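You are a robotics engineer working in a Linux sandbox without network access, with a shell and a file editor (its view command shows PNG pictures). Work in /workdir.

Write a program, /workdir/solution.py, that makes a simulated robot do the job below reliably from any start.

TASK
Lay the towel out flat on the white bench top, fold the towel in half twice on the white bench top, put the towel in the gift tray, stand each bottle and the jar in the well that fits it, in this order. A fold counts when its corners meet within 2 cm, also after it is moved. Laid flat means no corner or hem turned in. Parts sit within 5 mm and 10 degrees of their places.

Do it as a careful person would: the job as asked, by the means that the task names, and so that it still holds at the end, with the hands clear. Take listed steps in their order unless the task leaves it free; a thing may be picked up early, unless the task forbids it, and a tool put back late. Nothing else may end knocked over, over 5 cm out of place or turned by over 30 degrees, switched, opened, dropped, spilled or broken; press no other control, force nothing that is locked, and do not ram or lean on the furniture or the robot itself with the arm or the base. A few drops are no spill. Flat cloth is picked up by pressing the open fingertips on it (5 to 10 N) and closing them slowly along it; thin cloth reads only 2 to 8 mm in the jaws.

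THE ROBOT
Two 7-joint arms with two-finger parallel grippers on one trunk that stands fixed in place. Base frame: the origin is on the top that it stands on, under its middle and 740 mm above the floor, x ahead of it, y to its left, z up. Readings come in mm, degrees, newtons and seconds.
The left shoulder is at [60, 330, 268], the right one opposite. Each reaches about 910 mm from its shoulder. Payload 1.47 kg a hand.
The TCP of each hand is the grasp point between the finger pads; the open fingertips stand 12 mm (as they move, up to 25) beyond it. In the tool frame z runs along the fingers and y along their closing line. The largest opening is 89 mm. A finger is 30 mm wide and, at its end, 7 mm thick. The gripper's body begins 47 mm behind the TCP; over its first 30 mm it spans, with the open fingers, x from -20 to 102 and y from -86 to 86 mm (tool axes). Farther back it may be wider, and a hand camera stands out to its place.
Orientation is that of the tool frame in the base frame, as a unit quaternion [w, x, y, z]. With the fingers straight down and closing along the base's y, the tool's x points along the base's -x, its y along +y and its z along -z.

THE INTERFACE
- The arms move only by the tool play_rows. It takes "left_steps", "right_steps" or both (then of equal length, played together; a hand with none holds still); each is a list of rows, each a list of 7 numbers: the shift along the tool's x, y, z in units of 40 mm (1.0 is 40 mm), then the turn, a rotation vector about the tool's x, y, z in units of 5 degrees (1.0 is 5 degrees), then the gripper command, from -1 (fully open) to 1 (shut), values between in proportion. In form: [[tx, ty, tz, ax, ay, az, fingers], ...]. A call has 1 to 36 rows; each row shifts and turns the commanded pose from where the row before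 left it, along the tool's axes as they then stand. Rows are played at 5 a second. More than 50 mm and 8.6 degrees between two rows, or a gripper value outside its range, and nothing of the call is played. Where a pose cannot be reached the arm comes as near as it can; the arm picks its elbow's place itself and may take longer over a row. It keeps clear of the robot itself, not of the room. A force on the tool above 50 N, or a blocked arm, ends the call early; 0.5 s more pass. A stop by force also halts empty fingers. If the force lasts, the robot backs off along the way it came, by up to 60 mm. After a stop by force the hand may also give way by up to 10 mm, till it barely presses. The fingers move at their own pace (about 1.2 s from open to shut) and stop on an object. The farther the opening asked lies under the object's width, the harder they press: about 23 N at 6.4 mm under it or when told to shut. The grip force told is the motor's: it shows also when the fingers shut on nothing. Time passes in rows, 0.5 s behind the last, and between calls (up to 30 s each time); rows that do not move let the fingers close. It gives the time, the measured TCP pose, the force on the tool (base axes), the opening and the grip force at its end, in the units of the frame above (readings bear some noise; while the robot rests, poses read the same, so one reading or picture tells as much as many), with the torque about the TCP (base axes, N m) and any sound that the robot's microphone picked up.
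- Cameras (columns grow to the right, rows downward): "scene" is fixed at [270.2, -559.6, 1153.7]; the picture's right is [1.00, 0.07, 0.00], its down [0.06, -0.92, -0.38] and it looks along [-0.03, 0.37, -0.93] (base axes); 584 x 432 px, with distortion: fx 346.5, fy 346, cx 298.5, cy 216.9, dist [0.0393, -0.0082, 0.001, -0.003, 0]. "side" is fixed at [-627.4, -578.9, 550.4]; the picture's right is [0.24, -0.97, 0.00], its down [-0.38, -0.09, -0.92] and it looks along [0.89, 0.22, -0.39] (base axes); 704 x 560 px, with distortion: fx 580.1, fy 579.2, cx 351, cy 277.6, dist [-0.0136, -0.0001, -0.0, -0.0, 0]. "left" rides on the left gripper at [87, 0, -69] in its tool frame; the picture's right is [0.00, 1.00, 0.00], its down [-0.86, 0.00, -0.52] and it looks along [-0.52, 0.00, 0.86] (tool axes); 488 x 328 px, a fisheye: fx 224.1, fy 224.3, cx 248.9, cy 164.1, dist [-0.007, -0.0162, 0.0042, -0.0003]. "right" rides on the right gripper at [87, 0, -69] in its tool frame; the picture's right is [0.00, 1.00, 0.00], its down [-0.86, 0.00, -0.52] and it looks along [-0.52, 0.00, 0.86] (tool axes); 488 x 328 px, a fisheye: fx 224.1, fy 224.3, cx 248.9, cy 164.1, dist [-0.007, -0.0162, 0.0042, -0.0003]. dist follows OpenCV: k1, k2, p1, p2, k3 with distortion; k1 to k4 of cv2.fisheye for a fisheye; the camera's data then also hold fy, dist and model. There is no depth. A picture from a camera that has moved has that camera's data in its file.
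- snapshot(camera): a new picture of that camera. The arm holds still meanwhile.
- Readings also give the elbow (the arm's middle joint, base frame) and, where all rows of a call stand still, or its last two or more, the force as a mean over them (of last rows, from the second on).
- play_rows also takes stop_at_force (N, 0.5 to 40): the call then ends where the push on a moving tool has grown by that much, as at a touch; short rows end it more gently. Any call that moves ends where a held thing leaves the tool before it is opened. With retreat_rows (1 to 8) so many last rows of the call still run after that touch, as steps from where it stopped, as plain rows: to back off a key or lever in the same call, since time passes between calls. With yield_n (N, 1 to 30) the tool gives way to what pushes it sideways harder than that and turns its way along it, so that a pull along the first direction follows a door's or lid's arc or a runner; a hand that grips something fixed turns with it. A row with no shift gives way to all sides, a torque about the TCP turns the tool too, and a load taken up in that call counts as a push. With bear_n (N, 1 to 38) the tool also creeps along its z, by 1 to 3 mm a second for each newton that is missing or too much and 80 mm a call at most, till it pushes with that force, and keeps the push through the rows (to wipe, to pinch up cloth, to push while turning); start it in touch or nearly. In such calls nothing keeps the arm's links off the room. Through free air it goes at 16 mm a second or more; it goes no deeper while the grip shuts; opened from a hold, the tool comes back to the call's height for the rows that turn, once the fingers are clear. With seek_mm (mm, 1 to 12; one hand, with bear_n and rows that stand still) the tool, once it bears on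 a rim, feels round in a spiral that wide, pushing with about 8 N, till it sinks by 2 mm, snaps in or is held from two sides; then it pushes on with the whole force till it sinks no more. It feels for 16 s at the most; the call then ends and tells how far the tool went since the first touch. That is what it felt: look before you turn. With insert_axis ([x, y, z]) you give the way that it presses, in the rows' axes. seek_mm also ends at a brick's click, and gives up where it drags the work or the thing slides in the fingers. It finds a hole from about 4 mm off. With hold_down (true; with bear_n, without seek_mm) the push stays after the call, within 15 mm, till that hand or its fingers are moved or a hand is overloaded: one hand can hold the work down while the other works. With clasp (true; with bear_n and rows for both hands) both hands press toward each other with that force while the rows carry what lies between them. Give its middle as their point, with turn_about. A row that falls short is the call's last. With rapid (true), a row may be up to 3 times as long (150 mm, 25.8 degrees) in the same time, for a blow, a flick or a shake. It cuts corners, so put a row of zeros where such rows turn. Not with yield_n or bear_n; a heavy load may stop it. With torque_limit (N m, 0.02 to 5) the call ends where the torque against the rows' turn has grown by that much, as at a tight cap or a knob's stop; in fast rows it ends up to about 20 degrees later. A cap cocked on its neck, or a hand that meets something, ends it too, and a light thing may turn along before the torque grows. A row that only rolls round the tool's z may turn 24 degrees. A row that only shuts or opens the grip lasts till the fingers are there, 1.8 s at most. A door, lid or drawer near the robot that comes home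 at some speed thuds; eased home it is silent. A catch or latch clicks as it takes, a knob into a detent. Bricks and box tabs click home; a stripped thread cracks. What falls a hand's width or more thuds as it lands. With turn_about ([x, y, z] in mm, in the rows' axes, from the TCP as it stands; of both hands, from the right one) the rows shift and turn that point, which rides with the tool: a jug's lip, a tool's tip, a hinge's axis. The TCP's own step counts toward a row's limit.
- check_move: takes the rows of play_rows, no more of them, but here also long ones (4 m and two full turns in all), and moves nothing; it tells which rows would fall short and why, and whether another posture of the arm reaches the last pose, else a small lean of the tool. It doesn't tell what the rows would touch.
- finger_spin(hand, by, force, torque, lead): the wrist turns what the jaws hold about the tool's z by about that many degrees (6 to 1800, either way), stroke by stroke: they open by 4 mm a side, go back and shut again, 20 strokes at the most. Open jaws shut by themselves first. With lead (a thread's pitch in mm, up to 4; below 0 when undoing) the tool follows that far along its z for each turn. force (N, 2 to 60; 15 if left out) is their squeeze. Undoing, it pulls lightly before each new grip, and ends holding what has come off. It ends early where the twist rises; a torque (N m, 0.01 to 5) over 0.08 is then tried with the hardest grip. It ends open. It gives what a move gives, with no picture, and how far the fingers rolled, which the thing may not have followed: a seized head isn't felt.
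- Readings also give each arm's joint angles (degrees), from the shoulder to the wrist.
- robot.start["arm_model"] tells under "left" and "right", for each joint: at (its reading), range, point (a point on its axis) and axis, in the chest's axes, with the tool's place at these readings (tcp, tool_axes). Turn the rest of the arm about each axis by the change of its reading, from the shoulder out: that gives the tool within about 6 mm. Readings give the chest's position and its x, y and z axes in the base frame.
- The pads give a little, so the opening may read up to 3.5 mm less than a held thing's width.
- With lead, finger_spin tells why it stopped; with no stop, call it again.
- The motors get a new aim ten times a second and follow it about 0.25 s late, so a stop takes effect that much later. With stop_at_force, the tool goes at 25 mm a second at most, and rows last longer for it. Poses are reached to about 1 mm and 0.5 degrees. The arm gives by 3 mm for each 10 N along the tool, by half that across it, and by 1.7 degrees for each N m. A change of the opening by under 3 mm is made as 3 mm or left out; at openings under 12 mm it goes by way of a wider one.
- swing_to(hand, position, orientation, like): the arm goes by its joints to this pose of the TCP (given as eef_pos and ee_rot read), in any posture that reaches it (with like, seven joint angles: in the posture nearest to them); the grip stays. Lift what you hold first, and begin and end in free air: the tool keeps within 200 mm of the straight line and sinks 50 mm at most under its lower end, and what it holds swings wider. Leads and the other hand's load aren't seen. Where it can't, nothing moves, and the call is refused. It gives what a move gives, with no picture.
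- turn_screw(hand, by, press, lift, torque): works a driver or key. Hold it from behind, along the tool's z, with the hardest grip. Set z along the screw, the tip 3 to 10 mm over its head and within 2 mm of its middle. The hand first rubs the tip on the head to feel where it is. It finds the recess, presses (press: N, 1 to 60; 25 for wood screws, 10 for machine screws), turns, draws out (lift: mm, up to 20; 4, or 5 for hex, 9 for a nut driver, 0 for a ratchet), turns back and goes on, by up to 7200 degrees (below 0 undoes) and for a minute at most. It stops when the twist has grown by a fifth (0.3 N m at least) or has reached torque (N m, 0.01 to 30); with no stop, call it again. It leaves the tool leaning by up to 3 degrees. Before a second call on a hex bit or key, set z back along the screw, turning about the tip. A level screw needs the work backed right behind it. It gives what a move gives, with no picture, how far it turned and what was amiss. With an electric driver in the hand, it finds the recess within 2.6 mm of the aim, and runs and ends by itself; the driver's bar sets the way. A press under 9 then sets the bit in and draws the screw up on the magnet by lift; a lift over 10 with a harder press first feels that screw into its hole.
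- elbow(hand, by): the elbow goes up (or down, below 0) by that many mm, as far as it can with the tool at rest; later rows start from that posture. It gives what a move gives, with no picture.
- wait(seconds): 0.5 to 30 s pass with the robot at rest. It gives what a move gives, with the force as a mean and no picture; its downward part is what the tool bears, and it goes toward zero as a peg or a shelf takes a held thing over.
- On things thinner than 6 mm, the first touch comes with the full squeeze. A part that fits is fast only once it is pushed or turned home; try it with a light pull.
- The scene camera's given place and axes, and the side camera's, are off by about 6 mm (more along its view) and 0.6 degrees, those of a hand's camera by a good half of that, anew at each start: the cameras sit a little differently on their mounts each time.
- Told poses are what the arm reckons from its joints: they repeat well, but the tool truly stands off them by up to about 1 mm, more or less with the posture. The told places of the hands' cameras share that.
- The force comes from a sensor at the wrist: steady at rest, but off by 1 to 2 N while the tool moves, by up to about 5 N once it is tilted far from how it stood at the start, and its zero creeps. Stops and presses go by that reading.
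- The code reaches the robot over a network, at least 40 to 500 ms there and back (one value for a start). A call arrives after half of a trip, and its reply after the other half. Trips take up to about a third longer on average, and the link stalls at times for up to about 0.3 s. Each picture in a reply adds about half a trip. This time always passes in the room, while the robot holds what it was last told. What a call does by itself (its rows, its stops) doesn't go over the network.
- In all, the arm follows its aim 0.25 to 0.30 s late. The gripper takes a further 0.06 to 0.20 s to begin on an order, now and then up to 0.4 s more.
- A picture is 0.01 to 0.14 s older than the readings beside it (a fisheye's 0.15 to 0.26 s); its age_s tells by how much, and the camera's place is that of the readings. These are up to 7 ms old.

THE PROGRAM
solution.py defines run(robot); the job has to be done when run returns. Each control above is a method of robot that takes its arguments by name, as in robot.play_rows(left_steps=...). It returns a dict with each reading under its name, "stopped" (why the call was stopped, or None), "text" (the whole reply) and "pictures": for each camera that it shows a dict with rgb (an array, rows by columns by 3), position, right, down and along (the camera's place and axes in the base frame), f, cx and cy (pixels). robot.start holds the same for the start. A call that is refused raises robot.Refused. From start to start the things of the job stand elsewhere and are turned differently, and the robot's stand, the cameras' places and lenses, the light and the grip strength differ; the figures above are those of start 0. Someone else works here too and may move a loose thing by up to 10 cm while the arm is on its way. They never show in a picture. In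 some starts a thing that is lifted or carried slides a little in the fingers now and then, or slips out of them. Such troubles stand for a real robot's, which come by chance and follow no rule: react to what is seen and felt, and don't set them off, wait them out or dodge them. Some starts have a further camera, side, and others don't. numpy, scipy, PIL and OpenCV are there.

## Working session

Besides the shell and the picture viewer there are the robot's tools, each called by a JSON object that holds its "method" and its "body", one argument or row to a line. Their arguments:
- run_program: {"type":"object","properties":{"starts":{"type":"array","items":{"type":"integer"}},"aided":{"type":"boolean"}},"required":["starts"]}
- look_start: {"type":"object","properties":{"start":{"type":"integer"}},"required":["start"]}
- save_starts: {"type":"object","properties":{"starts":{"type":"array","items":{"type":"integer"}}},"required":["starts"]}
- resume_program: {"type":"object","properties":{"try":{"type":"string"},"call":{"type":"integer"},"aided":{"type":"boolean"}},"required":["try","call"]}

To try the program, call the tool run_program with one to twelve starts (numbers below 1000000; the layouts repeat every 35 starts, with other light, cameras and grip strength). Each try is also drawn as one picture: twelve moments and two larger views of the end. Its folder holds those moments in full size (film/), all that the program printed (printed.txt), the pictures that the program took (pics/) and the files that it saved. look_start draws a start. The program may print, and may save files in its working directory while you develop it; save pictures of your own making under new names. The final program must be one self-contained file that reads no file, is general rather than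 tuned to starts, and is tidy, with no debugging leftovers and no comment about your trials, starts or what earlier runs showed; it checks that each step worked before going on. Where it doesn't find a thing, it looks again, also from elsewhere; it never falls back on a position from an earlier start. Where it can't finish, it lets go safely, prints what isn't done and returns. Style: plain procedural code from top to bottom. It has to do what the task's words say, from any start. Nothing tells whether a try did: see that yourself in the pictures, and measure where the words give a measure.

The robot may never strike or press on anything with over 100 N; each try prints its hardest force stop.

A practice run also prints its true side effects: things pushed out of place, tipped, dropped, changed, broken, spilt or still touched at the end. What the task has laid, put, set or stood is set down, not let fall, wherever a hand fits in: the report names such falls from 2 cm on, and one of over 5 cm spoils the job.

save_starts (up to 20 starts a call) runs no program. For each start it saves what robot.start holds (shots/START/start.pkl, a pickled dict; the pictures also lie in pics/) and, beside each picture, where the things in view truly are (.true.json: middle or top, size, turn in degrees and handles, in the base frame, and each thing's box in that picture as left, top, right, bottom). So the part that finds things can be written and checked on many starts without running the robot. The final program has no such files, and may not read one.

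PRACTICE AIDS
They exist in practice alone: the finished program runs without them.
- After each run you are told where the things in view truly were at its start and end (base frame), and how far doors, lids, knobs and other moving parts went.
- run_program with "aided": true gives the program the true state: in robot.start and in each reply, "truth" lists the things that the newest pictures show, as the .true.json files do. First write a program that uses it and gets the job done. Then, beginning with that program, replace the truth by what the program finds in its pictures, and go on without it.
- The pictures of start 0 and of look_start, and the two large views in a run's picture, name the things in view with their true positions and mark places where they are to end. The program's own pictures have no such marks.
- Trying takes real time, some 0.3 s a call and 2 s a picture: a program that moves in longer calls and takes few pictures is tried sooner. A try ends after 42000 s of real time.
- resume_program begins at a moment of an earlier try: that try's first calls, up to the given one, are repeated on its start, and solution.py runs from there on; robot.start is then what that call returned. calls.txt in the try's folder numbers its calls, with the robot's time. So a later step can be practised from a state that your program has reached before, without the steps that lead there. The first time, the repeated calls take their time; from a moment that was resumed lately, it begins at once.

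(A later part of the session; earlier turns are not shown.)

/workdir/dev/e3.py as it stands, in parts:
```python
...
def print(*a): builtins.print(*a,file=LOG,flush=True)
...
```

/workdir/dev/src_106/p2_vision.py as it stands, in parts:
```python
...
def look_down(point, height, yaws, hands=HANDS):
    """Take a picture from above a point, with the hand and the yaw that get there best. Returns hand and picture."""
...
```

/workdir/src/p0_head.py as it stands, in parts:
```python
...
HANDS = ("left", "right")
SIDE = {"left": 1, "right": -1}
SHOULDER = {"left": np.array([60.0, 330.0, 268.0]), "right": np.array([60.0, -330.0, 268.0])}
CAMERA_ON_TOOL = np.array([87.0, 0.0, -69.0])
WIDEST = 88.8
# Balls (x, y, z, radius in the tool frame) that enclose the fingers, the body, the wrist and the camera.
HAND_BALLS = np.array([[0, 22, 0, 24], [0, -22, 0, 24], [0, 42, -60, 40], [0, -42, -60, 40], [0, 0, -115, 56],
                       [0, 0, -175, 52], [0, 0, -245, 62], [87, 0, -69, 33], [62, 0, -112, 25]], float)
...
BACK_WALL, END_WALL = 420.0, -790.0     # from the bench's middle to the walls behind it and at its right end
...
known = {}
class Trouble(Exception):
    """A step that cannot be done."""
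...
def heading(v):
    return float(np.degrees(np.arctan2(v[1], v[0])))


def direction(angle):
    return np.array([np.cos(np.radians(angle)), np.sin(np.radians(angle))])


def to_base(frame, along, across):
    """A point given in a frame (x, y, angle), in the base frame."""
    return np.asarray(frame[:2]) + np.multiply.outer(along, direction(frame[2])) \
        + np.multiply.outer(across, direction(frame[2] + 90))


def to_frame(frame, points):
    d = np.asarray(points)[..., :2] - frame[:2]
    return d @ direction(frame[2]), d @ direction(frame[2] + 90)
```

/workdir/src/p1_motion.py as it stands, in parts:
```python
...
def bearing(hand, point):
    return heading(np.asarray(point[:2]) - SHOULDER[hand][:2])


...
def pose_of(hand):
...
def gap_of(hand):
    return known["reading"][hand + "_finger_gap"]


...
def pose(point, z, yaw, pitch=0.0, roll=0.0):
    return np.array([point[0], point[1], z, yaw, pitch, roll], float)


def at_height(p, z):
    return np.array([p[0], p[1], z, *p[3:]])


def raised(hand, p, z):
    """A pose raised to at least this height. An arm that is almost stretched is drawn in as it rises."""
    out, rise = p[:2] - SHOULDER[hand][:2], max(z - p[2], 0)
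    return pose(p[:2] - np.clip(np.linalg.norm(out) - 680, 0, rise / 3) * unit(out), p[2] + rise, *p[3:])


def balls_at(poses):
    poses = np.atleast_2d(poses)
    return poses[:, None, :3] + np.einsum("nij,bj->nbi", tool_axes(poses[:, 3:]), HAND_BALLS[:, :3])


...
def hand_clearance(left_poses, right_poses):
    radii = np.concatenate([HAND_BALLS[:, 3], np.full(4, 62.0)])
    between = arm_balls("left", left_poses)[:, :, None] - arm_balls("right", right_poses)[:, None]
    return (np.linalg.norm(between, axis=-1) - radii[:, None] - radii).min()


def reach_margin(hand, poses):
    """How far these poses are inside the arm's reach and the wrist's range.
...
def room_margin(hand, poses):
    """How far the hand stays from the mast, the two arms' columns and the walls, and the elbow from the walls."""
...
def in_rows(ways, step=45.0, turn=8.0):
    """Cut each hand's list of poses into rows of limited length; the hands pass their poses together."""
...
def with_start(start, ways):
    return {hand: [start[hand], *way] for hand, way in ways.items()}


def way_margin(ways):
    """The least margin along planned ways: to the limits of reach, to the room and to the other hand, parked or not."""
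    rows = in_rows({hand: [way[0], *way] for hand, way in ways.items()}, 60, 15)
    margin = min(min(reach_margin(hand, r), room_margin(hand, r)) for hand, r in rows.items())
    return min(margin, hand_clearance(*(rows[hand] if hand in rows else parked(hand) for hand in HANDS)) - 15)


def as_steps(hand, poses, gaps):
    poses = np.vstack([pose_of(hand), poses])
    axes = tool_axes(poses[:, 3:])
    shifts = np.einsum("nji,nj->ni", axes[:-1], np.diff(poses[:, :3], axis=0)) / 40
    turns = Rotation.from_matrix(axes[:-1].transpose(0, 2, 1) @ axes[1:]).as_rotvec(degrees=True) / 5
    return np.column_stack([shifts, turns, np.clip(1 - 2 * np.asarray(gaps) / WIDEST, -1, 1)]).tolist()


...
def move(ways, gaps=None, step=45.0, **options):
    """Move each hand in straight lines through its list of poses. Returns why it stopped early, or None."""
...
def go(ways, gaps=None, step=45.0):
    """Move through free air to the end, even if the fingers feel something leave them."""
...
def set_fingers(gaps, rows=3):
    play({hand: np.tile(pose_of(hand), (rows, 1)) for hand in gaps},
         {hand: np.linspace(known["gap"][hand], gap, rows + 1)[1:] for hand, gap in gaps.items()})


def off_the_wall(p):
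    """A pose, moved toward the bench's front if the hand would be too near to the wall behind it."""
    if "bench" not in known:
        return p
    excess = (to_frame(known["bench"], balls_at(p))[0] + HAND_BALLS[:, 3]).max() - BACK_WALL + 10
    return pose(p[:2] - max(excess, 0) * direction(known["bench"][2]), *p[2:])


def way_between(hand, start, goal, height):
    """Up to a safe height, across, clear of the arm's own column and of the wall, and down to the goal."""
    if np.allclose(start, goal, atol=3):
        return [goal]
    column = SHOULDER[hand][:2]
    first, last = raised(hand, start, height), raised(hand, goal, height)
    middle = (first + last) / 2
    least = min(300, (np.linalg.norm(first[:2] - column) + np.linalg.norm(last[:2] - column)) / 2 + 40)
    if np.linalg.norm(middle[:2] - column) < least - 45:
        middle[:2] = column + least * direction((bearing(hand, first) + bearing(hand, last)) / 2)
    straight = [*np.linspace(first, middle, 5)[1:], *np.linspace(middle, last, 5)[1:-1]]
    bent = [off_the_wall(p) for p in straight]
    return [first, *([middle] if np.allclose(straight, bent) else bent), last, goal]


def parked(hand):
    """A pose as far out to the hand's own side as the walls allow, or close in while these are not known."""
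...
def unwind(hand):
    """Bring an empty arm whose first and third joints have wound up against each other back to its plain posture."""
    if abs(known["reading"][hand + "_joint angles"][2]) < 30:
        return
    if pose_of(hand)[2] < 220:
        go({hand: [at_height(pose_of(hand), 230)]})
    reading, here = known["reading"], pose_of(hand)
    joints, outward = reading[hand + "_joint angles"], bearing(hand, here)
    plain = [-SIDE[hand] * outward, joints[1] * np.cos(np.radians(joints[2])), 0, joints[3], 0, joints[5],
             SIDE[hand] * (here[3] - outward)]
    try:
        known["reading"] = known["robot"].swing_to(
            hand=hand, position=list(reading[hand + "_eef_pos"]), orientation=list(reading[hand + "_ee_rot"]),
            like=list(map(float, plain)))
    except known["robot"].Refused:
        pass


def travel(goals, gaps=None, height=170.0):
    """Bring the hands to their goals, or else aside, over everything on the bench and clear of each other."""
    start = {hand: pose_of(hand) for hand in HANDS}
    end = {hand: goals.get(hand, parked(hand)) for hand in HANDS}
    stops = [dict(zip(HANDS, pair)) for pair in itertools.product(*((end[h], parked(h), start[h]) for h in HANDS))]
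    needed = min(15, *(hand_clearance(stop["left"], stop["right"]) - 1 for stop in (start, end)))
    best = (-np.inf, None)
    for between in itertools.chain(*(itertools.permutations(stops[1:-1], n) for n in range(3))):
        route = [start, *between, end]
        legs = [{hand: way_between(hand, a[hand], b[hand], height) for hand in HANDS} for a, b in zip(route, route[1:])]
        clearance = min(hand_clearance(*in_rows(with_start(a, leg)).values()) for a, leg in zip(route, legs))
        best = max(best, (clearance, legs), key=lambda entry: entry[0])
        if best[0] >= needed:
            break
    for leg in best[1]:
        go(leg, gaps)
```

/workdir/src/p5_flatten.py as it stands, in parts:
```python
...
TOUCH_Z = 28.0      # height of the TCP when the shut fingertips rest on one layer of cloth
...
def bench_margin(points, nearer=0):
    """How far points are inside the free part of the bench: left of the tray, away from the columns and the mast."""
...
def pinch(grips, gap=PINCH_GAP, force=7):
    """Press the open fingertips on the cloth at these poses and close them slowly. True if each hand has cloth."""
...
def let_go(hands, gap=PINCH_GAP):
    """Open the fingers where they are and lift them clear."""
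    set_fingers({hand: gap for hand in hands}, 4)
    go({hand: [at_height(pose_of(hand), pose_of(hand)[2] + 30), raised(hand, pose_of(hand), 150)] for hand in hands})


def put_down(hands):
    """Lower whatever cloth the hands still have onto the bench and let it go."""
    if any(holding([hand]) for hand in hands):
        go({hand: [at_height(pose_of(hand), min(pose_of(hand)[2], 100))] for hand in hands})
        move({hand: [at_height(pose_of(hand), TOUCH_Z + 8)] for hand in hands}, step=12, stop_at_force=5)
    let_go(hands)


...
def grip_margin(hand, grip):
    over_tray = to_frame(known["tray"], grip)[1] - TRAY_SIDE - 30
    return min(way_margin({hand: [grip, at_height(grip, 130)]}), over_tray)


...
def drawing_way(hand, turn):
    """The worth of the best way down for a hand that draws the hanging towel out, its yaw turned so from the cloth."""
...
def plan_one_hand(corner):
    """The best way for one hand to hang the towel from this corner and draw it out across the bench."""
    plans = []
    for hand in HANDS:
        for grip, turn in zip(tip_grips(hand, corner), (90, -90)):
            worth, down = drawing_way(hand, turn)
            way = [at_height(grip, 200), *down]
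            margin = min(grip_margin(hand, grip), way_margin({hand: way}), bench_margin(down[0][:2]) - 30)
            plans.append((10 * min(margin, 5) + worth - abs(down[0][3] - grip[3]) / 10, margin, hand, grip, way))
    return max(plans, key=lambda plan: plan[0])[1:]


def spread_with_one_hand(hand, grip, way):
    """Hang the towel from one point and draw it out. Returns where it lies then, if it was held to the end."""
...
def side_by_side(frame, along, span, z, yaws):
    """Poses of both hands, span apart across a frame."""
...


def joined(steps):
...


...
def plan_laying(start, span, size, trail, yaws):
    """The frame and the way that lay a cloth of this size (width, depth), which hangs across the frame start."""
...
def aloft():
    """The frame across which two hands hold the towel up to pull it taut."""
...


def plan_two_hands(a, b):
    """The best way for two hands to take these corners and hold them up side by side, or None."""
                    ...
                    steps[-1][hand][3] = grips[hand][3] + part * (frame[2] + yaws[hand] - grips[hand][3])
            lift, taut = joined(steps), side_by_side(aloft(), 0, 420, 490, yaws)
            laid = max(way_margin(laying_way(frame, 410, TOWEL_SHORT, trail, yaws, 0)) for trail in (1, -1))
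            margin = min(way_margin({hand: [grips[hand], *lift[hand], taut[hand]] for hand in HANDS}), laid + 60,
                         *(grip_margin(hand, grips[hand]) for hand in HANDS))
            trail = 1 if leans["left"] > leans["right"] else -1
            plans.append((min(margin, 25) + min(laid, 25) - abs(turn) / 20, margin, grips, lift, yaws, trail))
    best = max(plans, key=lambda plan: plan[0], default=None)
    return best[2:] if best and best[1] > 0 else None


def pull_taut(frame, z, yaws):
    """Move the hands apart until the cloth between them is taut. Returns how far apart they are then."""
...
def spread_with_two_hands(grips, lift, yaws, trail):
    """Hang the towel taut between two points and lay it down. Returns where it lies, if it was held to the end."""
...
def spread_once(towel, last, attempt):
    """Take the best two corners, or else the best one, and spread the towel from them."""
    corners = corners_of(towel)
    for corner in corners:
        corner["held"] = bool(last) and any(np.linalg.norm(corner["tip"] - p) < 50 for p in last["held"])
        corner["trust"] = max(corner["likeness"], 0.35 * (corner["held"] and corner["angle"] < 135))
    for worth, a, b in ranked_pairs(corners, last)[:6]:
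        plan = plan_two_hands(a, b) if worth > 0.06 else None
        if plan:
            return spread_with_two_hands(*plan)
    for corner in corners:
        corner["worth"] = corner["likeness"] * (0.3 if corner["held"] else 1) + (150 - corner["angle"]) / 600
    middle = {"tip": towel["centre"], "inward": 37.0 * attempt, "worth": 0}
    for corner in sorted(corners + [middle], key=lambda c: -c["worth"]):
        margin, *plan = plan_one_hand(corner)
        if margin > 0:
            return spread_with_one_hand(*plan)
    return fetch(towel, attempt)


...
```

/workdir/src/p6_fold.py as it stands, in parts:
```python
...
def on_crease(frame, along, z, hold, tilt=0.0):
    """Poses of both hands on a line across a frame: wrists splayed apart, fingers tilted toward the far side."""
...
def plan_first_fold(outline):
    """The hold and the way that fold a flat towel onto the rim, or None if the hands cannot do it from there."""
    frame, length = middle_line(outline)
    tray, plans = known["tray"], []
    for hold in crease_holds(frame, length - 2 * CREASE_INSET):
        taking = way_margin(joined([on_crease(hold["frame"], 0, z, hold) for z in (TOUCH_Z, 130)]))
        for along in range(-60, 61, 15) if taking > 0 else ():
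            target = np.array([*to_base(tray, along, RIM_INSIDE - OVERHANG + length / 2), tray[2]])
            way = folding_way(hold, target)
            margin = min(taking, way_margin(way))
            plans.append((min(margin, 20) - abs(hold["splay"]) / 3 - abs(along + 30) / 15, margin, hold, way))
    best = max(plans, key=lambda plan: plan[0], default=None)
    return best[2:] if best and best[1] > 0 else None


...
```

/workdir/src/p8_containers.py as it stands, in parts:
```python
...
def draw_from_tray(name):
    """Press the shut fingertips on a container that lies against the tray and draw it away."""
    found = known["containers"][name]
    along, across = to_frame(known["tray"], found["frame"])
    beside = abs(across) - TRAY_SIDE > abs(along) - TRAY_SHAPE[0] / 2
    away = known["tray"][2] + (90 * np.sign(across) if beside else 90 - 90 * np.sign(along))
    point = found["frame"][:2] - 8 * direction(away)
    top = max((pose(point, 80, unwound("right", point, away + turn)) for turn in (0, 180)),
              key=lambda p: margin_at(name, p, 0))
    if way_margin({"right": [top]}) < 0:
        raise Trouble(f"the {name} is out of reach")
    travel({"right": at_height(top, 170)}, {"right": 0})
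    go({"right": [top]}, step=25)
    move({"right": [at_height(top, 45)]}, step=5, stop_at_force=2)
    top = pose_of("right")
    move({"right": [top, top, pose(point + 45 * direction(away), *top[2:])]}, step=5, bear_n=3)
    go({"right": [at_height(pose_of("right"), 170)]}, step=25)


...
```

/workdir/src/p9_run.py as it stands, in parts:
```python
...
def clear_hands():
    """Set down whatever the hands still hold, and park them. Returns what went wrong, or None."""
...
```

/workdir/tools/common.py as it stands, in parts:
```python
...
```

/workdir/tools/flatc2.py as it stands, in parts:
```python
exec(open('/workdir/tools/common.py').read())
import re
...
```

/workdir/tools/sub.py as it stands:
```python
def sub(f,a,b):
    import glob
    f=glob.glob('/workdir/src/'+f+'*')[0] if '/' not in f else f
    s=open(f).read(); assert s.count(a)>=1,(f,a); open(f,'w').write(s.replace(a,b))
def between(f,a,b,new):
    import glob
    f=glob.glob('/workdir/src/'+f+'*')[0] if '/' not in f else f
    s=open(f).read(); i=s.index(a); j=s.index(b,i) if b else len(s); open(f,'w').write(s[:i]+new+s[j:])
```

View /workdir/runs/110_start209/film.png

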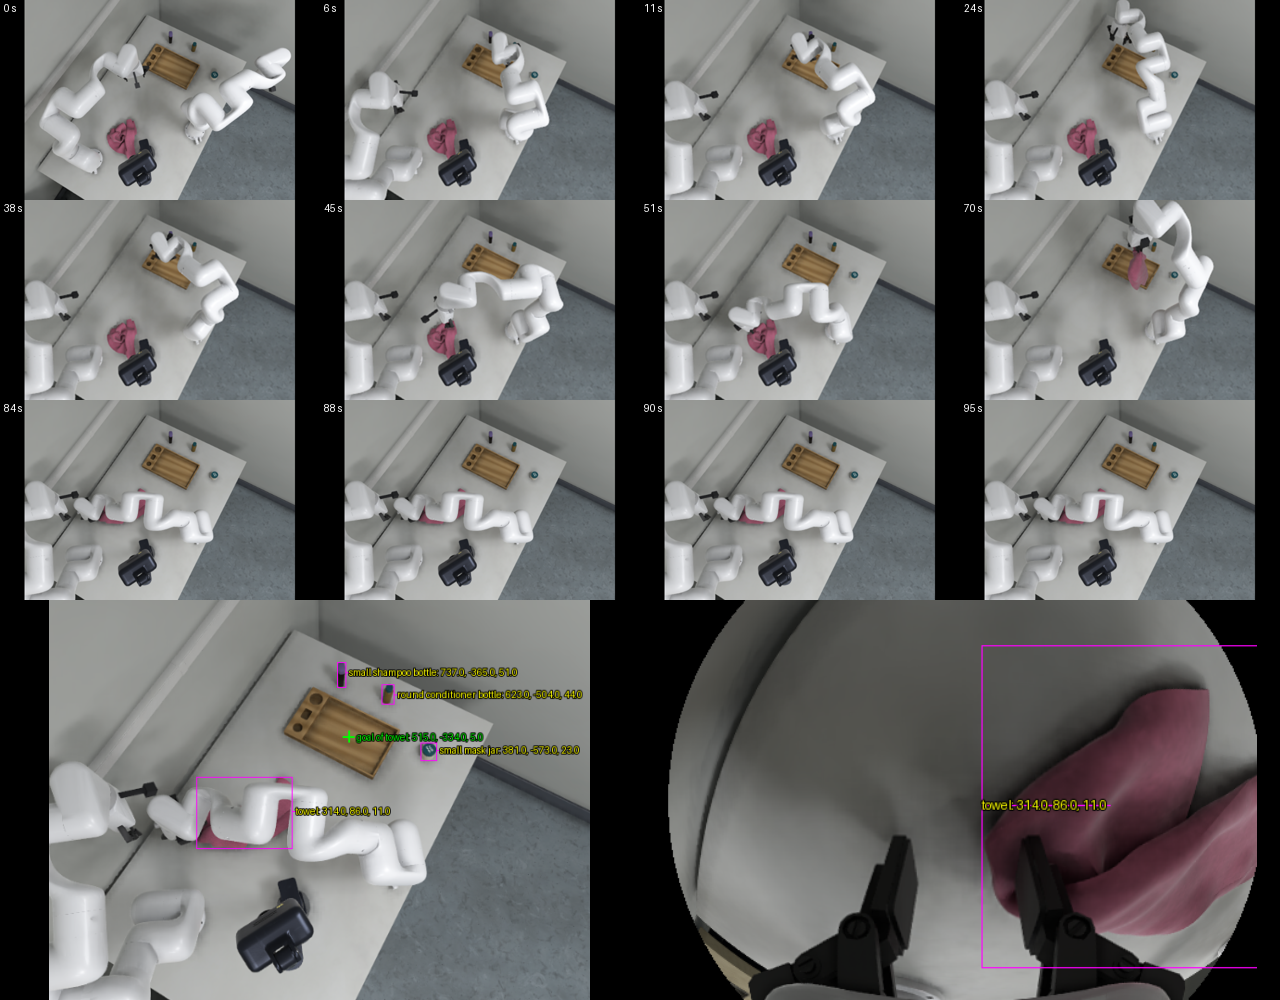

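```bash
cd /workdir && python3 - <<'P'
exec(open('/workdir/tools/sub.py').read())
sub('p1','''def travel(goals, gaps=None, height=170.0):
    """Bring the hands to their goals, or else aside, over everything on the bench and clear of each other."""
''','''def make_room(wanted=10):
    """Move the higher hand away until the lower one can rise and still keep this clearance from it."""
    def clearance(p):
        poses = {low: raised(low, pose_of(low), SAFE_Z), high: p}
        return hand_clearance(poses["left"], poses["right"])

    low, high = sorted(HANDS, key=lambda hand: pose_of(hand)[2])
    way = [raised(high, pose_of(high), SAFE_Z)]
    while clearance(way[-1]) < wanted and len(way) < 8:
        steps = [way[-1] + [*shift, 0, 0, 0] for shift in itertools.product((-30, 0, 30), (-30, 0, 30), (0, 30))]
        way.append(max(steps, key=lambda p: clearance(p) + 10 * min(reach_margin(high, p), room_margin(high, p), 0)))
    if len(way) > 1:
        go({high: way})


def travel(goals, gaps=None, height=SAFE_Z):
    """Bring the hands to their goals, or else aside, over everything on the bench and clear of each other."""
    make_room()
''')
sub('p0','WIDEST = 88.8\n','WIDEST = 88.8\nSAFE_Z = 170.0      # height of the TCP at which the fingers pass over everything on the bench\n')
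sub('p5','''    set_fingers({hand: gap for hand in hands}, 4)
''','''    set_fingers({hand: gap for hand in hands}, 4)
    make_room()
''')
sub('p9','''    try:
        for hand in HANDS:
            if gap_of(hand) > known["gap"][hand] + 1.2:
                move({hand: [at_height(pose_of(hand), TOUCH_Z + 8)]}, step=10, stop_at_force=4)
                set_fingers({hand: min(gap_of(hand) + 30, WIDEST)}, 4)
            move({hand: [raised(hand, pose_of(hand), 170)]}, step=25)
        travel({})
''','''    try:
        for hand in HANDS:
            if gap_of(hand) > known["gap"][hand] + 1.2:
                move({hand: [at_height(pose_of(hand), TOUCH_Z + 8)]}, step=10, stop_at_force=4)
                set_fingers({hand: min(gap_of(hand) + 30, WIDEST)}, 4)
        make_room(60)
        move({hand: [raised(hand, pose_of(hand), SAFE_Z)] for hand in HANDS}, step=25)
        travel({})
''')
sub('p8','travel({"right": at_height(top, 170)}','travel({"right": at_height(top, SAFE_Z)}')
sub('p8','go({"right": [at_height(pose_of("right"), 170)]}, step=25)','go({"right": [at_height(pose_of("right"), SAFE_Z)]}, step=25)')
P
cat tools/sweep.py | head -60; nproc
```

```text
import glob,time,numpy as np
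exec('\n'.join(open(f).read() for f in sorted(glob.glob('src/p*.py'))))
np.set_printoptions(suppress=True,precision=0)
for tray in [(360,-600,0),(360,-400,0),(360,-300,0),(360,-250,0),(360,-200,0),(360,-150,0),(310,-550,0),(260,-500,0),(607,-382,45),(537,-311,45)]:
    known.clear(); known.update(places={},tray=np.array(tray,float)); known['bench']=np.array([*to_base(tray,-40,350),tray[2]])
    t0=time.time(); f=place_for(TOWEL_LONG,TOWEL_SHORT)
    o=resampled(outline_of(f,440,272)[[0,1,3,2]]); p=plan_first_fold(o)
    print(tray,'place',f,place_for(272.,440.),place_for(540,200),'park',parked('left')[[0,1,3]],parked('right')[[0,1,3]])
    if p is None: print('   NO FOLD'); continue
    along=to_frame(known['tray'],p[1]['right'][-1])[0]-68
    far,tilt=plan_landing(along,RIM_INSIDE+TOWEL_LONG-30)
    m_land=way_margin({'right':sum(landing_way(along,far,tilt),[])})
    m_take=way_margin({"right":[jaws_at(along,TRAY_SIDE+1,z) for z in (29,130)]})
    pk=in_tray(along,far-110,90); pt=to_base(pk,GATHER_INSET-110,GATHER_INSET-70); g=pose(pt,36,unwound('right',pt,pk[2]-135)); goal=to_base(known['tray'],-48,-30)
    m_drag=way_margin({'right':[g,pose(goal,46,unwound('right',goal,heading(goal-pt)+20))]})
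    print('   along %.0f splay %d m_fold %.0f far %.0f tilt %d m_land %.0f m_take %.0f m_drag %.0f'%(along,p[0]['splay'],way_margin(p[1]),far,tilt,m_land,m_take,m_drag),'%.1fs'%(time.time()-t0))
2
```

```bash
cd /workdir && cat > tools/fuzz.py <<'E'
exec(open('/workdir/tools/common.py').read())
import traceback,collections,time
P={}; G={}; worst=collections.defaultdict(list)
def pose_of(h): return P[h].copy()
def gap_of(h): return max(G[h],3.0)
def keep_elbow_in(h): pass
def unwind(h): pass
def picture(c): return {'position':np.array([0,0,490.])}
def where(): return '>'.join(f.name for f in traceback.extract_stack()[1:-2] if f.name not in('go','move','play'))
def play(rows,gaps=None,**o):
    left,right=(rows.get(h,pose_of(h)) for h in HANDS)
    if hand_clearance(left,right)<min(5,hand_clearance(pose_of('left'),pose_of('right'))-2): raise Trouble('meet '+where()+' %.0f'%hand_clearance(left,right))
    for h,r in rows.items():
        for nm,f,lim in(('reach',reach_margin,-8),('room',room_margin,-8)):
            m=f(h,r)
            if m<lim: k=np.argmin([f(h,q) for q in r]); worst[nm,h,where()].append((round(m),np.int32(r[k]).tolist()))
        P[h]=r[-1].copy(); G[h]=np.broadcast_to((gaps or {}).get(h,known['gap'][h]),len(r))[-1]; known['gap'][h]=G[h]
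def pull_taut(frame,z,yaws):
    span=max(rng.choice([235,410,495]),np.linalg.norm(P['left'][:2]-P['right'][:2])); move(joined([side_by_side(frame,0,span,z,yaws)])); return span
_mr=make_room; used=collections.Counter()
def make_room(*a):
    b={h:pose_of(h) for h in HANDS}; _mr(*a)
    if any((b[h]!=P[h]).any() for h in HANDS): used[tray]+=1
TR=[(360,-600,0),(360,-400,0),(360,-300,0),(360,-250,0),(360,-200,0),(360,-150,0),(310,-550,0),(260,-500,0),(607,-382,45),(537,-311,45)]
for i in map(int,sys.argv[2:]):
    tray=TR[i]; rng=np.random.default_rng(i); t0=time.time(); worst.clear(); n=0
    known.clear(); known.update(places={},tray=np.array(tray,float),missed=[],gap=dict.fromkeys(HANDS,WIDEST),robot=type('R',(),{'Refused':KeyError})); known['bench']=np.array([*to_base(tray,-40,350),tray[2]])
    for h in HANDS: P[h]=parked(h); G[h]=WIDEST
    def rp():
        while True:
            p=np.array([rng.uniform(80,700),rng.uniform(-450,600)])
            if bench_margin(p[None],60)>0: return p
    while time.time()-t0<float(sys.argv[1]):
        try:
            a,b=[{'tip':rp(),'inward':rng.uniform(-180,180)} for _ in range(2)]
            d=np.linalg.norm(a['tip']-b['tip'])
            if rng.random()<0.6:
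                if not 90<d<520: continue
                s=rng.choice([-1,1]); a['inward']=heading(b['tip']-a['tip'])+s*45+rng.normal(0,25); b['inward']=heading(a['tip']-b['tip'])-s*45+rng.normal(0,25)
                plan=plan_two_hands(a,b)
                if not plan: continue
                last=spread_with_two_hands(*plan) if rng.random()<0.8 else (pinch(plan[0]),put_down(HANDS))[1]
            else:
                m,*plan=plan_one_hand(a)
                if m<=0: continue
                last=spread_with_one_hand(*plan) if rng.random()<0.8 else (pinch({plan[0]:plan[1]}),let_go([plan[0]]))[1]
            n+=1
            c,ax=(last['centre'],last['axis']) if last else (rp(),rng.uniform(0,180))
            look_down(c,490,(ax+90,ax-90))
            if rng.random()<0.4: ax=rng.uniform(0,180); look_down(c+rng.normal(0,40,2),515,(ax+90,ax-90))
        except Trouble as t:
            print('  ',t,[np.int32(P[h]).tolist() for h in HANDS],'->',clear_hands())
            for h in HANDS: P[h]=parked(h)
    print(tray,'n',n,'make_room',used[tray])
    for k,v in worst.items(): print('    ',k,len(v),min(v))
E
(python3 tools/fuzz.py 100 9 8 7 6 0 > /tmp/f1.txt 2>&1 &) ; python3 tools/fuzz.py 100 5 4 3 2 1 > /tmp/f2.txt 2>&1; sleep 5; cat /tmp/f1.txt /tmp/f2.txt | cut -c1-230
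```

```text
   meet pinch>travel -3 [[402, 182, 150, 6, 0, 0], [191, 149, 154, 54, 1, 0]] -> meet clear_hands>make_room>make_room 1
(537, -311, 45) n 887 make_room 67
     ('reach', 'left', 'look_down>travel') 11 (-58, [139, 439, 407, 28, 15, 0])
     ('room', 'left', 'look_down>travel') 14 (-55, [139, 439, 407, 28, 15, 0])
     ('reach', 'left', 'spread_with_one_hand>pinch>travel') 1 (-14, [200, 314, 400, 56, 15, 0])
     ('room', 'left', 'spread_with_one_hand>pinch>travel') 1 (-18, [200, 314, 400, 56, 15, 0])
     ('reach', 'left', 'spread_with_two_hands>pinch>travel') 3 (-56, [131, 459, 400, 57, 15, 0])
     ('reach', 'right', 'spread_with_two_hands>pull_taut') 1 (-10, [504, -185, 490, 189, 0, 0])
     ('reach', 'right', 'spread_with_two_hands') 1 (-10, [498, -189, 461, 188, 0, 0])
     ('room', 'left', 'spread_with_two_hands>pinch>travel') 3 (-52, [131, 459, 400, 57, 15, 0])
     ('room', 'left', 'pinch>travel') 1 (-23, [185, 437, 425, -116, 15, 0])
     ('room', 'right', 'look_down>travel') 1 (-14, [97, -99, 343, 30, 11, 0])
     ('reach', 'right', 'look_down>travel') 2 (-13, [317, -276, 400, -158, 15, 0])
   meet spread_with_two_hands>pinch>travel -11 [[257, -184, 130, 48, 0, 0], [265, -535, 380, 0, 0, 0]] -> None
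   meet spread_with_two_hands>pinch>travel -1 [[290, -107, 150, -22, 0, 0], [636, -109, 152, 69, 1, 0]] -> None
   meet spread_with_two_hands>pinch>travel -4 [[268, 64, 234, -19, 0, 0], [474, -11, 242, 13, 6, 0]] -> None
(607, -382, 45) n 942 make_room 368
     ('room', 'right', 'look_down>travel') 4 (-20, [240, -333, 411, -3, 15, 0])
     ('reach', 'left', 'look_down>travel') 12 (-53, [184, 408, 403, 16, 15, 0])
     ('room', 'left', 'look_down>travel') 12 (-50, [184, 408, 403, 16, 15, 0])
     ('reach', 'left', 'spread_with_two_hands>pinch>travel') 2 (-51, [120, 470, 400, 70, 15, 0])
     ('room', 'left', 'spread_with_two_hands>pinch>travel') 2 (-47, [120, 470, 400, 70, 15, 0])
     ('room', 'left', 'spread_with_one_hand>pinch>travel') 1 (-25, [178, 490, 425, 16, 15, 0])
     ('reach', 'left', 'spread_with_one_hand>pinch>travel') 1 (-10, [176, 450, 420, 5, 13, 0])
     ('room', 'left', 'pinch>travel') 1 (-22, [177, 259, 400, 49, 15, 0])
     ('reach', 'right', 'look_down>travel') 3 (-24, [240, -333, 411, -3, 15, 0])
   meet pinch>travel 0 [[265, 535, 380, 0, 0, 0], [514, -394, 400, 74, 15, 0]] -> None
   meet spread_with_two_hands>pinch>travel 1 [[365, -60, 425, -52, 15, 0], [265, -535, 380, 0, 0, 0]] -> None
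   meet spread_with_two_hands>pinch>travel -6 [[362, -25, 425, -39, 15, 0], [265, -535, 380, 0, 0, 0]] -> None
   meet spread_with_two_hands>pinch>travel 3 [[426, 0, 400, -180, 15, 0], [265, -535, 380, 0, 0, 0]] -> None
   meet spread_with_two_hands>pinch>travel 5 [[360, 12, 425, -16, 15, 0], [265, -535, 380, 0, 0, 0]] -> None
   meet spread_with_two_hands>pinch>travel 3 [[486, -172, 130, -51, 0, 0], [265, -535, 380, 0, 0, 0]] -> None
(260, -500, 0) n 1191 make_room 0
     ('room', 'left', 'spread_with_one_hand>pinch>travel') 2 (-18, [191, 377, 425, 167, 15, 0])
     ('reach', 'left', 'look_down>travel') 4 (-34, [220, 383, 414, 27, 15, 0])
     ('room', 'left', 'look_down>travel') 3 (-30, [220, 383, 414, 27, 15, 0])
     ('reach', 'right', 'look_down>travel') 1 (-23, [218, -349, 375, 26, 13, 0])
     ('room', 'right', 'look_down>travel') 1 (-20, [218, -349, 375, 26, 13, 0])
     ('reach', 'left', 'spread_with_two_hands>pull_taut') 1 (-11, [320, 247, 490, -189, 0, 0])
     ('reach', 'left', 'spread_with_two_hands>put_down') 2 (-11, [320, 247, 89, -189, 0, 0])
     ('reach', 'left', 'spread_with_two_hands>put_down>let_go>set_fingers') 1 (-11, [320, 247, 36, -189, 0, 0])
     ('reach', 'left', 'spread_with_two_hands>put_down>let_go') 1 (-11, [320, 247, 66, -189, 0, 0])
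     ('reach', 'left', 'spread_with_one_hand>pinch>travel') 1 (-10, [343, 305, 425, 164, 15, 0])
   meet spread_with_two_hands>pinch>travel -1 [[331, -114, 425, 18, 15, 0], [265, -535, 380, 0, 0, 0]] -> None
   meet spread_with_two_hands>pinch>travel -0 [[353, -40, 400, 0, 15, 0], [265, -535, 380, 0, 0, 0]] -> None
   meet put_down>let_go>make_room>make_room -23 [[625, 404, 36, -144, 0, 0], [377, 270, 36, -29, 0, 0]] -> meet clear_hands>make_room>make_room -23
   meet pinch>travel 4 [[265, -38, 425, -5, 15, 0], [265, -535, 380, 0, 0, 0]] -> None
   meet spread_with_two_hands>pinch>travel 3 [[274, -185, 130, -53, 0, 0], [265, -535, 380, 0, 0, 0]] -> None
(310, -550, 0) n 1390 make_room 0
     ('room', 'left', 'look_down>travel') 1 (-17, [177, -15, 409, -4, 15, 0])
   meet spread_with_two_hands>pinch>travel -3 [[373, 0, 400, 0, 15, 0], [265, -535, 380, 0, 0, 0]] -> None
   meet spread_with_two_hands>pinch>travel -3 [[265, 535, 380, 0, 0, 0], [350, -319, 400, -160, 15, 0]] -> None
   meet pinch>travel -0 [[265, 535, 380, 0, 0, 0], [523, 167, 130, 135, 0, 0]] -> None
   meet spread_with_two_hands>pinch>travel 3 [[265, 535, 380, 0, 0, 0], [405, -44, 425, 83, 15, 0]] -> None
   meet pinch>travel -0 [[265, 535, 380, 0, 0, 0], [400, -66, 400, 90, 15, 0]] -> None
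   meet spread_with_two_hands>pinch>travel 4 [[528, 323, 130, 7, 0, 0], [265, -535, 380, 0, 0, 0]] -> None
   meet pinch>travel -1 [[265, 535, 380, 0, 0, 0], [455, 0, 425, 107, 15, 0]] -> None
   meet put_down>let_go>make_room>make_room -11 [[616, 104, 36, -13, 0, 0], [323, 101, 36, 36, 0, 0]] -> meet clear_hands>make_room>make_room -11
   meet spread_with_two_hands>pinch>travel -2 [[265, 535, 380, 0, 0, 0], [333, 0, 400, 0, 15, 0]] -> None
(360, -600, 0) n 1495 make_room 0
     ('room', 'right', 'look_down>travel') 3 (-29, [163, -366, 425, -153, 15, 0])
     ('room', 'right', 'spread_with_two_hands>pinch>travel') 1 (-29, [163, -366, 425, -153, 15, 0])
     ('room', 'right', 'spread_with_one_hand>pinch>travel') 1 (-14, [165, -45, 164, 174, 1, 0])
     ('reach', 'right', 'look_down>travel') 1 (-9, [291, -398, 425, -185, 15, 0])
     ('reach', 'right', 'spread_with_one_hand>pinch>travel') 1 (-16, [284, -235, 351, -149, 11, 0])
     ('reach', 'left', 'look_down>travel') 1 (-19, [281, 334, 425, 173, 15, 0])
     ('reach', 'left', 'spread_with_one_hand>pinch>travel') 1 (-19, [281, 334, 425, 173, 15, 0])
   meet spread_with_two_hands>pinch>travel -20 [[549, 168, 228, -88, 5, 0], [268, -14, 220, -21, 0, 0]] -> None
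   meet spread_with_two_hands>pinch>travel -5 [[532, 236, 163, -39, 1, 0], [261, 165, 161, 47, 0, 0]] -> None
   meet spread_with_two_hands>pinch>travel 2 [[419, 403, 327, -47, 10, 0], [306, -178, 296, 26, 0, 0]] -> None
   meet pinch>travel -2 [[552, 392, 160, -26, 1, 0], [299, 226, 157, 106, 0, 0]] -> None
   meet pinch>travel 3 [[492, 213, 265, -30, 7, 0], [265, -76, 255, -16, 0, 0]] -> None
(360, -150, 0) n 1349 make_room 2
     ('reach', 'left', 'look_down>travel') 2 (-14, [137, 537, 425, 239, 15, 0])
     ('reach', 'left', 'spread_with_one_hand>pinch>travel') 1 (-14, [192, 602, 425, 235, 15, 0])
     ('room', 'right', 'spread_with_two_hands>let_go') 2 (-25, [177, 155, 63, 122, 0, 0])
     ('room', 'right', 'look_down>travel') 2 (-25, [177, 155, 170, 122, 0, 0])
     ('reach', 'left', 'pinch>travel') 1 (-14, [137, 537, 425, 239, 15, 0])
   meet spread_with_two_hands>pinch>travel 0 [[445, 235, 261, 9, 6, 0], [274, -117, 241, 22, 0, 0]] -> None
   meet spread_with_two_hands>pinch>travel -8 [[328, 425, 319, -48, 10, 0], [287, -290, 305, 0, 0, 0]] -> None
   meet spread_with_two_hands>pinch>travel -2 [[565, 242, 175, -113, 2, 0], [316, 85, 171, -54, 0, 0]] -> None
   meet put_down>let_go>make_room>make_room -27 [[650, 260, 36, -59, 0, 0], [281, 221, 36, 52, 0, 0]] -> meet clear_hands>make_room>make_room -27
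(360, -200, 0) n 1273 make_room 0
     ('room', 'left', 'spread_with_one_hand>pinch>travel') 1 (-9, [122, 470, 409, -86, 14, 0])
     ('reach', 'left', 'look_down>travel') 2 (-47, [148, 424, 354, 11, 12, 0])
     ('room', 'left', 'look_down>travel') 2 (-44, [148, 424, 354, 11, 12, 0])
   meet put_down>let_go>make_room>make_room -22 [[643, 503, 36, -83, 0, 0], [306, 316, 36, 6, 0, 0]] -> meet clear_hands>make_room>make_room -22
   meet spread_with_two_hands>pinch>travel -9 [[265, 535, 380, 0, 0, 0], [402, -3, 400, 74, 15, 0]] -> None
   meet spread_with_two_hands>pinch>travel 4 [[468, 266, 175, -30, 2, 0], [277, 79, 171, 52, 0, 0]] -> None
   meet spread_with_two_hands>pinch>travel -8 [[597, 111, 146, -135, 0, 0], [288, 110, 143, 60, 0, 0]] -> None
(360, -250, 0) n 1344 make_room 2
     ('reach', 'right', 'look_down>travel') 1 (-29, [617, 61, 425, 70, 15, 0])
     ('reach', 'right', 'spread_with_one_hand>pinch>travel') 1 (-29, [617, 61, 425, 70, 15, 0])
   meet put_down>let_go>make_room>make_room -15 [[653, 325, 36, -124, 0, 0], [338, 227, 36, 34, 0, 0]] -> meet clear_hands>make_room>make_room -15
   meet spread_with_two_hands>pinch>travel 2 [[353, 99, 400, 0, 15, 0], [265, -535, 380, 0, 0, 0]] -> None
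(360, -300, 0) n 1349 make_room 1
     ('reach', 'left', 'look_down>travel') 5 (-19, [204, 531, 400, 227, 15, 0])
     ('room', 'left', 'look_down>travel') 1 (-10, [77, 172, 418, -38, 12, 0])
     ('room', 'left', 'spread_with_two_hands>pinch>travel') 1 (-26, [68, 107, 351, -22, 11, 0])
   meet spread_with_two_hands>pinch>travel -5 [[265, 535, 380, 0, 0, 0], [373, 0, 400, 0, 15, 0]] -> None
   meet spread_with_two_hands>pinch>travel -0 [[353, 0, 400, 0, 15, 0], [265, -535, 380, 0, 0, 0]] -> None
   meet spread_with_two_hands>pinch>travel -4 [[353, 0, 400, 0, 15, 0], [265, -535, 380, 0, 0, 0]] -> None
   meet spread_with_two_hands>pinch>travel 4 [[543, 414, 400, 139, 15, 0], [265, -535, 380, 0, 0, 0]] -> None
   meet spread_with_two_hands>pinch>travel -0 [[222, -223, 130, 56, 0, 0], [265, -535, 380, 0, 0, 0]] -> None
   meet spread_with_two_hands>pinch>travel -16 [[400, -34, 425, 38, 15, 0], [265, -535, 380, 0, 0, 0]] -> None
(360, -400, 0) n 1372 make_room 0
     ('reach', 'left', 'spread_with_two_hands>pinch>travel') 2 (-16, [154, 459, 376, 14, 12, 0])
     ('room', 'left', 'spread_with_two_hands>pinch>travel') 1 (-13, [154, 459, 376, 14, 12, 0])
     ('reach', 'left', 'look_down>travel') 3 (-17, [127, 499, 386, 61, 14, 0])
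     ('room', 'left', 'look_down>travel') 2 (-13, [127, 499, 386, 61, 14, 0])
     ('reach', 'left', 'spread_with_one_hand>pinch>travel') 1 (-12, [349, 95, 191, 132, 3, 0])
```

```bash
cd /workdir && cat > tools/plans.py <<'E'
exec(open('/workdir/tools/common.py').read())
for tray in [(360,-600,0),(360,-400,0),(360,-300,0),(360,-250,0),(360,-200,0),(360,-150,0),(310,-550,0),(260,-500,0),(607,-382,45),(537,-311,45)]:
    known.clear(); known.update(places={},tray=np.array(tray,float)); known['bench']=np.array([*to_base(tray,-40,350),tray[2]])
    print(tray,[(round(drawing_way(h,t)[0]),np.int32(drawing_way(h,t)[1][-1][:2]).tolist()) for h in HANDS for t in (90,-90)])
    row=[]
    for span,size in((410,(440.,272.)),(235,(272.,440.))):
        for trail in (1,-1):
            for yl,yr in ((45,135),(45,-45),(-45,45),(-135,-45),(-135,135),(135,45),(-45,-135)):
                if (yl in(45,-135))!=(trail==1): continue
                f,o,w=plan_laying(aloft(),span,size,trail,{'left':yl,'right':yr}); row.append('%d,%d,%d:%d'%(*f,min(way_margin(w),way_margin(o))))
    print('    ',*row)
E
python3 tools/plans.py > /tmp/p_old.txt; python3 tools/sweep.py > /tmp/s_old.txt
python3 - <<'P'
exec(open('/workdir/tools/sub.py').read())
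between('p1','def way_margin','def as_steps','''def way_margin(ways):
    """The least margin along planned ways: to the limits of reach, to the room and to the other hand, parked or not.

    The hands are taken to come down to the ways' first poses and to rise from their last.
    """
    rows = in_rows({hand: [raised(hand, way[0], SAFE_Z)] * 2 + [*way, raised(hand, way[-1], SAFE_Z)]
                    for hand, way in ways.items()}, 60, 15)
    margin = min(min(reach_margin(hand, r), room_margin(hand, r)) for hand, r in rows.items())
    return min(margin, hand_clearance(*(rows[hand] if hand in rows else parked(hand) for hand in HANDS)) - 15)


''')
between('p1','def off_the_wall','def way_between','''def kept_clear(hand, p):
    """A pose, moved away from the arm's own column and from the wall behind the bench if it is too near to them."""
    from_column = np.linalg.norm(balls_at(p)[0, :, :2] - SHOULDER[hand][:2], axis=1) - HAND_BALLS[:, 3]
    p = pose(p[:2] + max(85 - from_column.min(), 0) * direction(bearing(hand, p)), *p[2:])
    if "bench" not in known:
        return p
    excess = (to_frame(known["bench"], balls_at(p))[0] + HAND_BALLS[:, 3]).max() - BACK_WALL + 10
    return pose(p[:2] - max(excess, 0) * direction(known["bench"][2]), *p[2:])


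''')
sub('p1','bent = [off_the_wall(p) for p in straight]','bent = [kept_clear(hand, p) for p in straight]')
between('p1','def make_room','','''def make_room(wanted):
    """Part the hands, step by step, until both can rise and keep this clearance. A low hand is the last to give way."""
    def room(poses):
        return hand_clearance(*(np.linspace(poses[hand], raised(hand, poses[hand], SAFE_Z), 4) for hand in HANDS))

    def gain(hand, p):
        astray = min(reach_margin(hand, p), room_margin(hand, p), 0)
        return (room({**now, hand: p}) - room(now)) * (1 if p[2] > 100 else 0.2) + astray

    for _ in range(8):
        now = {hand: pose_of(hand) for hand in HANDS}
        if room(now) < wanted:
            shifts = itertools.product((-30, 0, 30), (-30, 0, 30), (0, 30))
            steps = [(hand, now[hand] + [*shift, 0, 0, 0]) for shift in shifts for hand in HANDS]
            hand, p = max(steps, key=lambda step: gain(*step))
            go({hand: [p]})


def best_route(goals, height):
    """The hands' clearance and the legs of a route to their goals, or else aside, on which they keep apart."""
    start = {hand: pose_of(hand) for hand in HANDS}
    end = {hand: goals.get(hand, parked(hand)) for hand in HANDS}
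    stops = [dict(zip(HANDS, pair)) for pair in itertools.product(*((end[h], parked(h), start[h]) for h in HANDS))]
    needed = min(15, *(hand_clearance(stop["left"], stop["right"]) - 1 for stop in (start, end)))
    best = (-np.inf, None)
    for between in itertools.chain(*(itertools.permutations(stops[1:-1], n) for n in range(3))):
        route = [start, *between, end]
        legs = [{hand: way_between(hand, a[hand], b[hand], height) for hand in HANDS} for a, b in zip(route, route[1:])]
        clearance = min(hand_clearance(*in_rows(with_start(a, leg)).values()) for a, leg in zip(route, legs))
        best = max(best, (clearance, legs), key=lambda entry: entry[0])
        if best[0] >= needed:
            break
    return best


def travel(goals, gaps=None, height=SAFE_Z):
    """Bring the hands to their goals, or else aside, over everything on the bench and clear of each other."""
    for leg in best_route(goals, height)[1]:
        go(leg, gaps)
''')
sub('p5','''    make_room()
''','')
sub('p5','''    return best[2:] if best and best[1] > 0 else None


def pull_taut''','''    return best[2:] if best and best[1] > 0 and best_route(best[2], 130)[0] > 10 else None


def pull_taut''')
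sub('p5','''        if margin > 0:
            return spread_with_one_hand(*plan)''','''        if margin > 0 and best_route({hand: grip}, 130)[0] > 10:
            return spread_with_one_hand(hand, grip, way)''')
sub('p5','margin, *plan = plan_one_hand(corner)','margin, hand, grip, way = plan_one_hand(corner)')
sub('p5','way_margin({hand: [grip, at_height(grip, 130)]}), over_tray','way_margin({hand: [grip]}), over_tray')
sub('p6','taking = way_margin(joined([on_crease(hold["frame"], 0, z, hold) for z in (TOUCH_Z, 130)]))','taking = way_margin(joined([on_crease(hold["frame"], 0, TOUCH_Z, hold)]))')
sub('p9','make_room(60)','make_room(30)')
P
python3 tools/plans.py > /tmp/p_new.txt; python3 tools/sweep.py > /tmp/s_new.txt; diff /tmp/p_old.txt /tmp/p_new.txt; diff <(sed 's/ [0-9.]*s$//' /tmp/s_old.txt) <(sed 's/ [0-9.]*s$//' /tmp/s_new.txt)
```

```text
17c17
< (607, -382, 45) [(-5, [358, -297]), (-2, [358, -297]), (35, [339, 268]), (-50, [339, 268])]
---
> (607, -382, 45) [(-5, [358, -297]), (-2, [358, -297]), (-71, [396, 212]), (-204, [424, 240])]
19c19
< (537, -311, 45) [(10, [383, -248]), (20, [355, -277]), (0, [308, 260]), (-34, [308, 260])]
---
> (537, -311, 45) [(10, [383, -248]), (20, [355, -277]), (-647, [336, 288]), (-647, [336, 288])]
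6c6
<    along -30 splay 0 m_fold 79 far 402 tilt 40 m_land 13 m_take 105 m_drag 105
---
>    along -30 splay 0 m_fold 79 far 402 tilt 40 m_land 13 m_take 105 m_drag 96
8c8
<    along -30 splay 0 m_fold 53 far 402 tilt 30 m_land 13 m_take 105 m_drag 105
---
>    along -30 splay 0 m_fold 53 far 402 tilt 30 m_land 13 m_take 105 m_drag 100
```

```bash
cd /workdir && tail -4 /tmp/s_new.txt; python3 - <<'P'
exec(open('/workdir/tools/sub.py').read())
between('p1','def parked','def unwind','''def parked(hand):
    """A pose as far out to the hand's own side as the walls allow, or close in and high while these are not known."""
    if hand not in known["places"]:
        spots = (45, 290, 380, 0), (20, 260, 380, -20), (0, 215, 510, -75), (-25, 230, 510, -75)
        poses = [pose(SHOULDER[hand][:2] + radius * direction(turn * SIDE[hand]), z, yaw * SIDE[hand])
                 for turn, radius, z, yaw in spots]
        if "bench" not in known:
            return poses[-1]
        known["places"][hand] = max(poses, key=lambda p: min(room_margin(hand, p), 15))
    return known["places"][hand]


''')
P
python3 tools/plans.py > /tmp/p_new.txt; python3 tools/sweep.py > /tmp/s_new.txt; diff /tmp/p_old.txt /tmp/p_new.txt; diff <(sed 's/ [0-9.]*s$//' /tmp/s_old.txt) <(sed 's/ [0-9.]*s$//' /tmp/s_new.txt)
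(python3 tools/fuzz.py 80 9 8 7 6 0 > /tmp/f1.txt 2>&1 &) ; python3 tools/fuzz.py 80 5 4 3 2 1 > /tmp/f2.txt 2>&1; sleep 5; cat /tmp/f1.txt /tmp/f2.txt | cut -c1-230
```

```text
(607, -382, 45) place [440. -40.  45.] [400. -60.  45.] [420.   0.  45.] park [275. 330. -75.] [ 265. -535.    0.]
   along -30 splay 0 m_fold 54 far 432 tilt 40 m_land 12 m_take 105 m_drag 105 0.5s
(537, -311, 45) place [400.  60.  45.] [400. -60.  45.] [360.  20.  45.] park [275. 330. -75.] [ 265. -535.    0.]
   along 45 splay 0 m_fold 20 far 402 tilt 40 m_land 21 m_take 105 m_drag 105 0.5s
19c19
< (537, -311, 45) [(10, [383, -248]), (20, [355, -277]), (0, [308, 260]), (-34, [308, 260])]
---
> (537, -311, 45) [(10, [383, -248]), (20, [355, -277]), (0, [308, 260]), (-20, [336, 288])]
6c6
<    along -30 splay 0 m_fold 79 far 402 tilt 40 m_land 13 m_take 105 m_drag 105
---
>    along -30 splay 0 m_fold 79 far 402 tilt 40 m_land 13 m_take 105 m_drag 96
8c8
<    along -30 splay 0 m_fold 53 far 402 tilt 30 m_land 13 m_take 105 m_drag 105
---
>    along -30 splay 0 m_fold 53 far 402 tilt 30 m_land 13 m_take 105 m_drag 100
(537, -311, 45) n 609 make_room 0
     ('reach', 'left', 'look_down>travel') 7 (-48, [179, 430, 410, 36, 15, 0])
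     ('room', 'left', 'look_down>travel') 8 (-44, [179, 430, 410, 36, 15, 0])
     ('reach', 'left', 'spread_with_one_hand>pinch>travel') 1 (-14, [200, 314, 400, 56, 15, 0])
     ('room', 'left', 'spread_with_one_hand>pinch>travel') 1 (-18, [200, 314, 400, 56, 15, 0])
     ('reach', 'left', 'spread_with_two_hands>pinch>travel') 1 (-9, [253, 353, 400, 0, 15, 0])
     ('reach', 'right', 'spread_with_two_hands>pull_taut') 1 (-10, [504, -185, 490, 189, 0, 0])
     ('reach', 'right', 'spread_with_two_hands') 1 (-10, [498, -189, 461, 188, 0, 0])
     ('room', 'left', 'pinch>travel') 1 (-23, [185, 437, 425, -116, 15, 0])
     ('room', 'right', 'look_down>travel') 1 (-14, [97, -99, 343, 30, 11, 0])
     ('room', 'left', 'spread_with_two_hands>pinch>travel') 1 (-10, [132, -47, 184, -119, 0, 0])
(607, -382, 45) n 708 make_room 0
     ('reach', 'left', 'look_down>travel') 6 (-51, [120, 470, 400, 70, 15, 0])
     ('room', 'left', 'look_down>travel') 7 (-47, [120, 470, 400, 70, 15, 0])
     ('reach', 'left', 'spread_with_two_hands>pinch>travel') 1 (-51, [120, 470, 400, 70, 15, 0])
     ('room', 'left', 'spread_with_two_hands>pinch>travel') 1 (-47, [120, 470, 400, 70, 15, 0])
     ('room', 'left', 'spread_with_one_hand>pinch>travel') 1 (-25, [178, 490, 425, 16, 15, 0])
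     ('reach', 'left', 'spread_with_one_hand>pinch>travel') 1 (-10, [176, 450, 436, 5, 13, 0])
     ('room', 'left', 'pinch>travel') 1 (-22, [177, 259, 400, 49, 15, 0])
     ('room', 'right', 'look_down>travel') 1 (-16, [124, -452, 425, 82, 15, 0])
     ('room', 'right', 'spread_with_two_hands>pinch>travel') 1 (-16, [124, -452, 425, 82, 15, 0])
(260, -500, 0) n 837 make_room 0
     ('room', 'left', 'spread_with_one_hand>pinch>travel') 2 (-18, [191, 377, 425, 167, 15, 0])
     ('room', 'left', 'look_down>travel') 1 (-18, [191, 377, 425, 167, 15, 0])
     ('reach', 'left', 'spread_with_two_hands>pull_taut') 1 (-11, [320, 247, 490, -189, 0, 0])
     ('reach', 'left', 'spread_with_two_hands>put_down') 2 (-11, [320, 247, 89, -189, 0, 0])
     ('reach', 'left', 'spread_with_two_hands>put_down>let_go>set_fingers') 1 (-11, [320, 247, 36, -189, 0, 0])
     ('reach', 'left', 'spread_with_two_hands>put_down>let_go') 1 (-11, [320, 247, 66, -189, 0, 0])
     ('reach', 'left', 'look_down>travel') 1 (-11, [320, 247, 170, -189, 0, 0])
(310, -550, 0) n 995 make_room 0
     ('room', 'left', 'look_down>travel') 1 (-17, [177, -15, 409, -4, 15, 0])
(360, -600, 0) n 1020 make_room 0
     ('room', 'right', 'look_down>travel') 1 (-14, [188, 168, 299, 143, 8, 0])
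     ('room', 'right', 'spread_with_one_hand>pinch>travel') 1 (-14, [165, -45, 164, 174, 1, 0])
(360, -150, 0) n 975 make_room 0
     ('reach', 'left', 'look_down>travel') 1 (-14, [192, 602, 425, 235, 15, 0])
     ('reach', 'left', 'spread_with_one_hand>pinch>travel') 1 (-14, [192, 602, 425, 235, 15, 0])
(360, -200, 0) n 914 make_room 0
(360, -250, 0) n 955 make_room 0
(360, -300, 0) n 968 make_room 0
     ('reach', 'left', 'look_down>travel') 4 (-19, [204, 531, 400, 227, 15, 0])
     ('room', 'left', 'spread_with_two_hands>pinch>travel') 1 (-26, [68, 107, 351, -22, 11, 0])
(360, -400, 0) n 994 make_room 0
     ('reach', 'left', 'look_down>travel') 2 (-12, [92, 513, 400, 61, 15, 0])
     ('room', 'left', 'look_down>travel') 2 (-9, [92, 513, 400, 61, 15, 0])
     ('reach', 'left', 'spread_with_one_hand>pinch>travel') 1 (-12, [349, 95, 191, 132, 3, 0])
```

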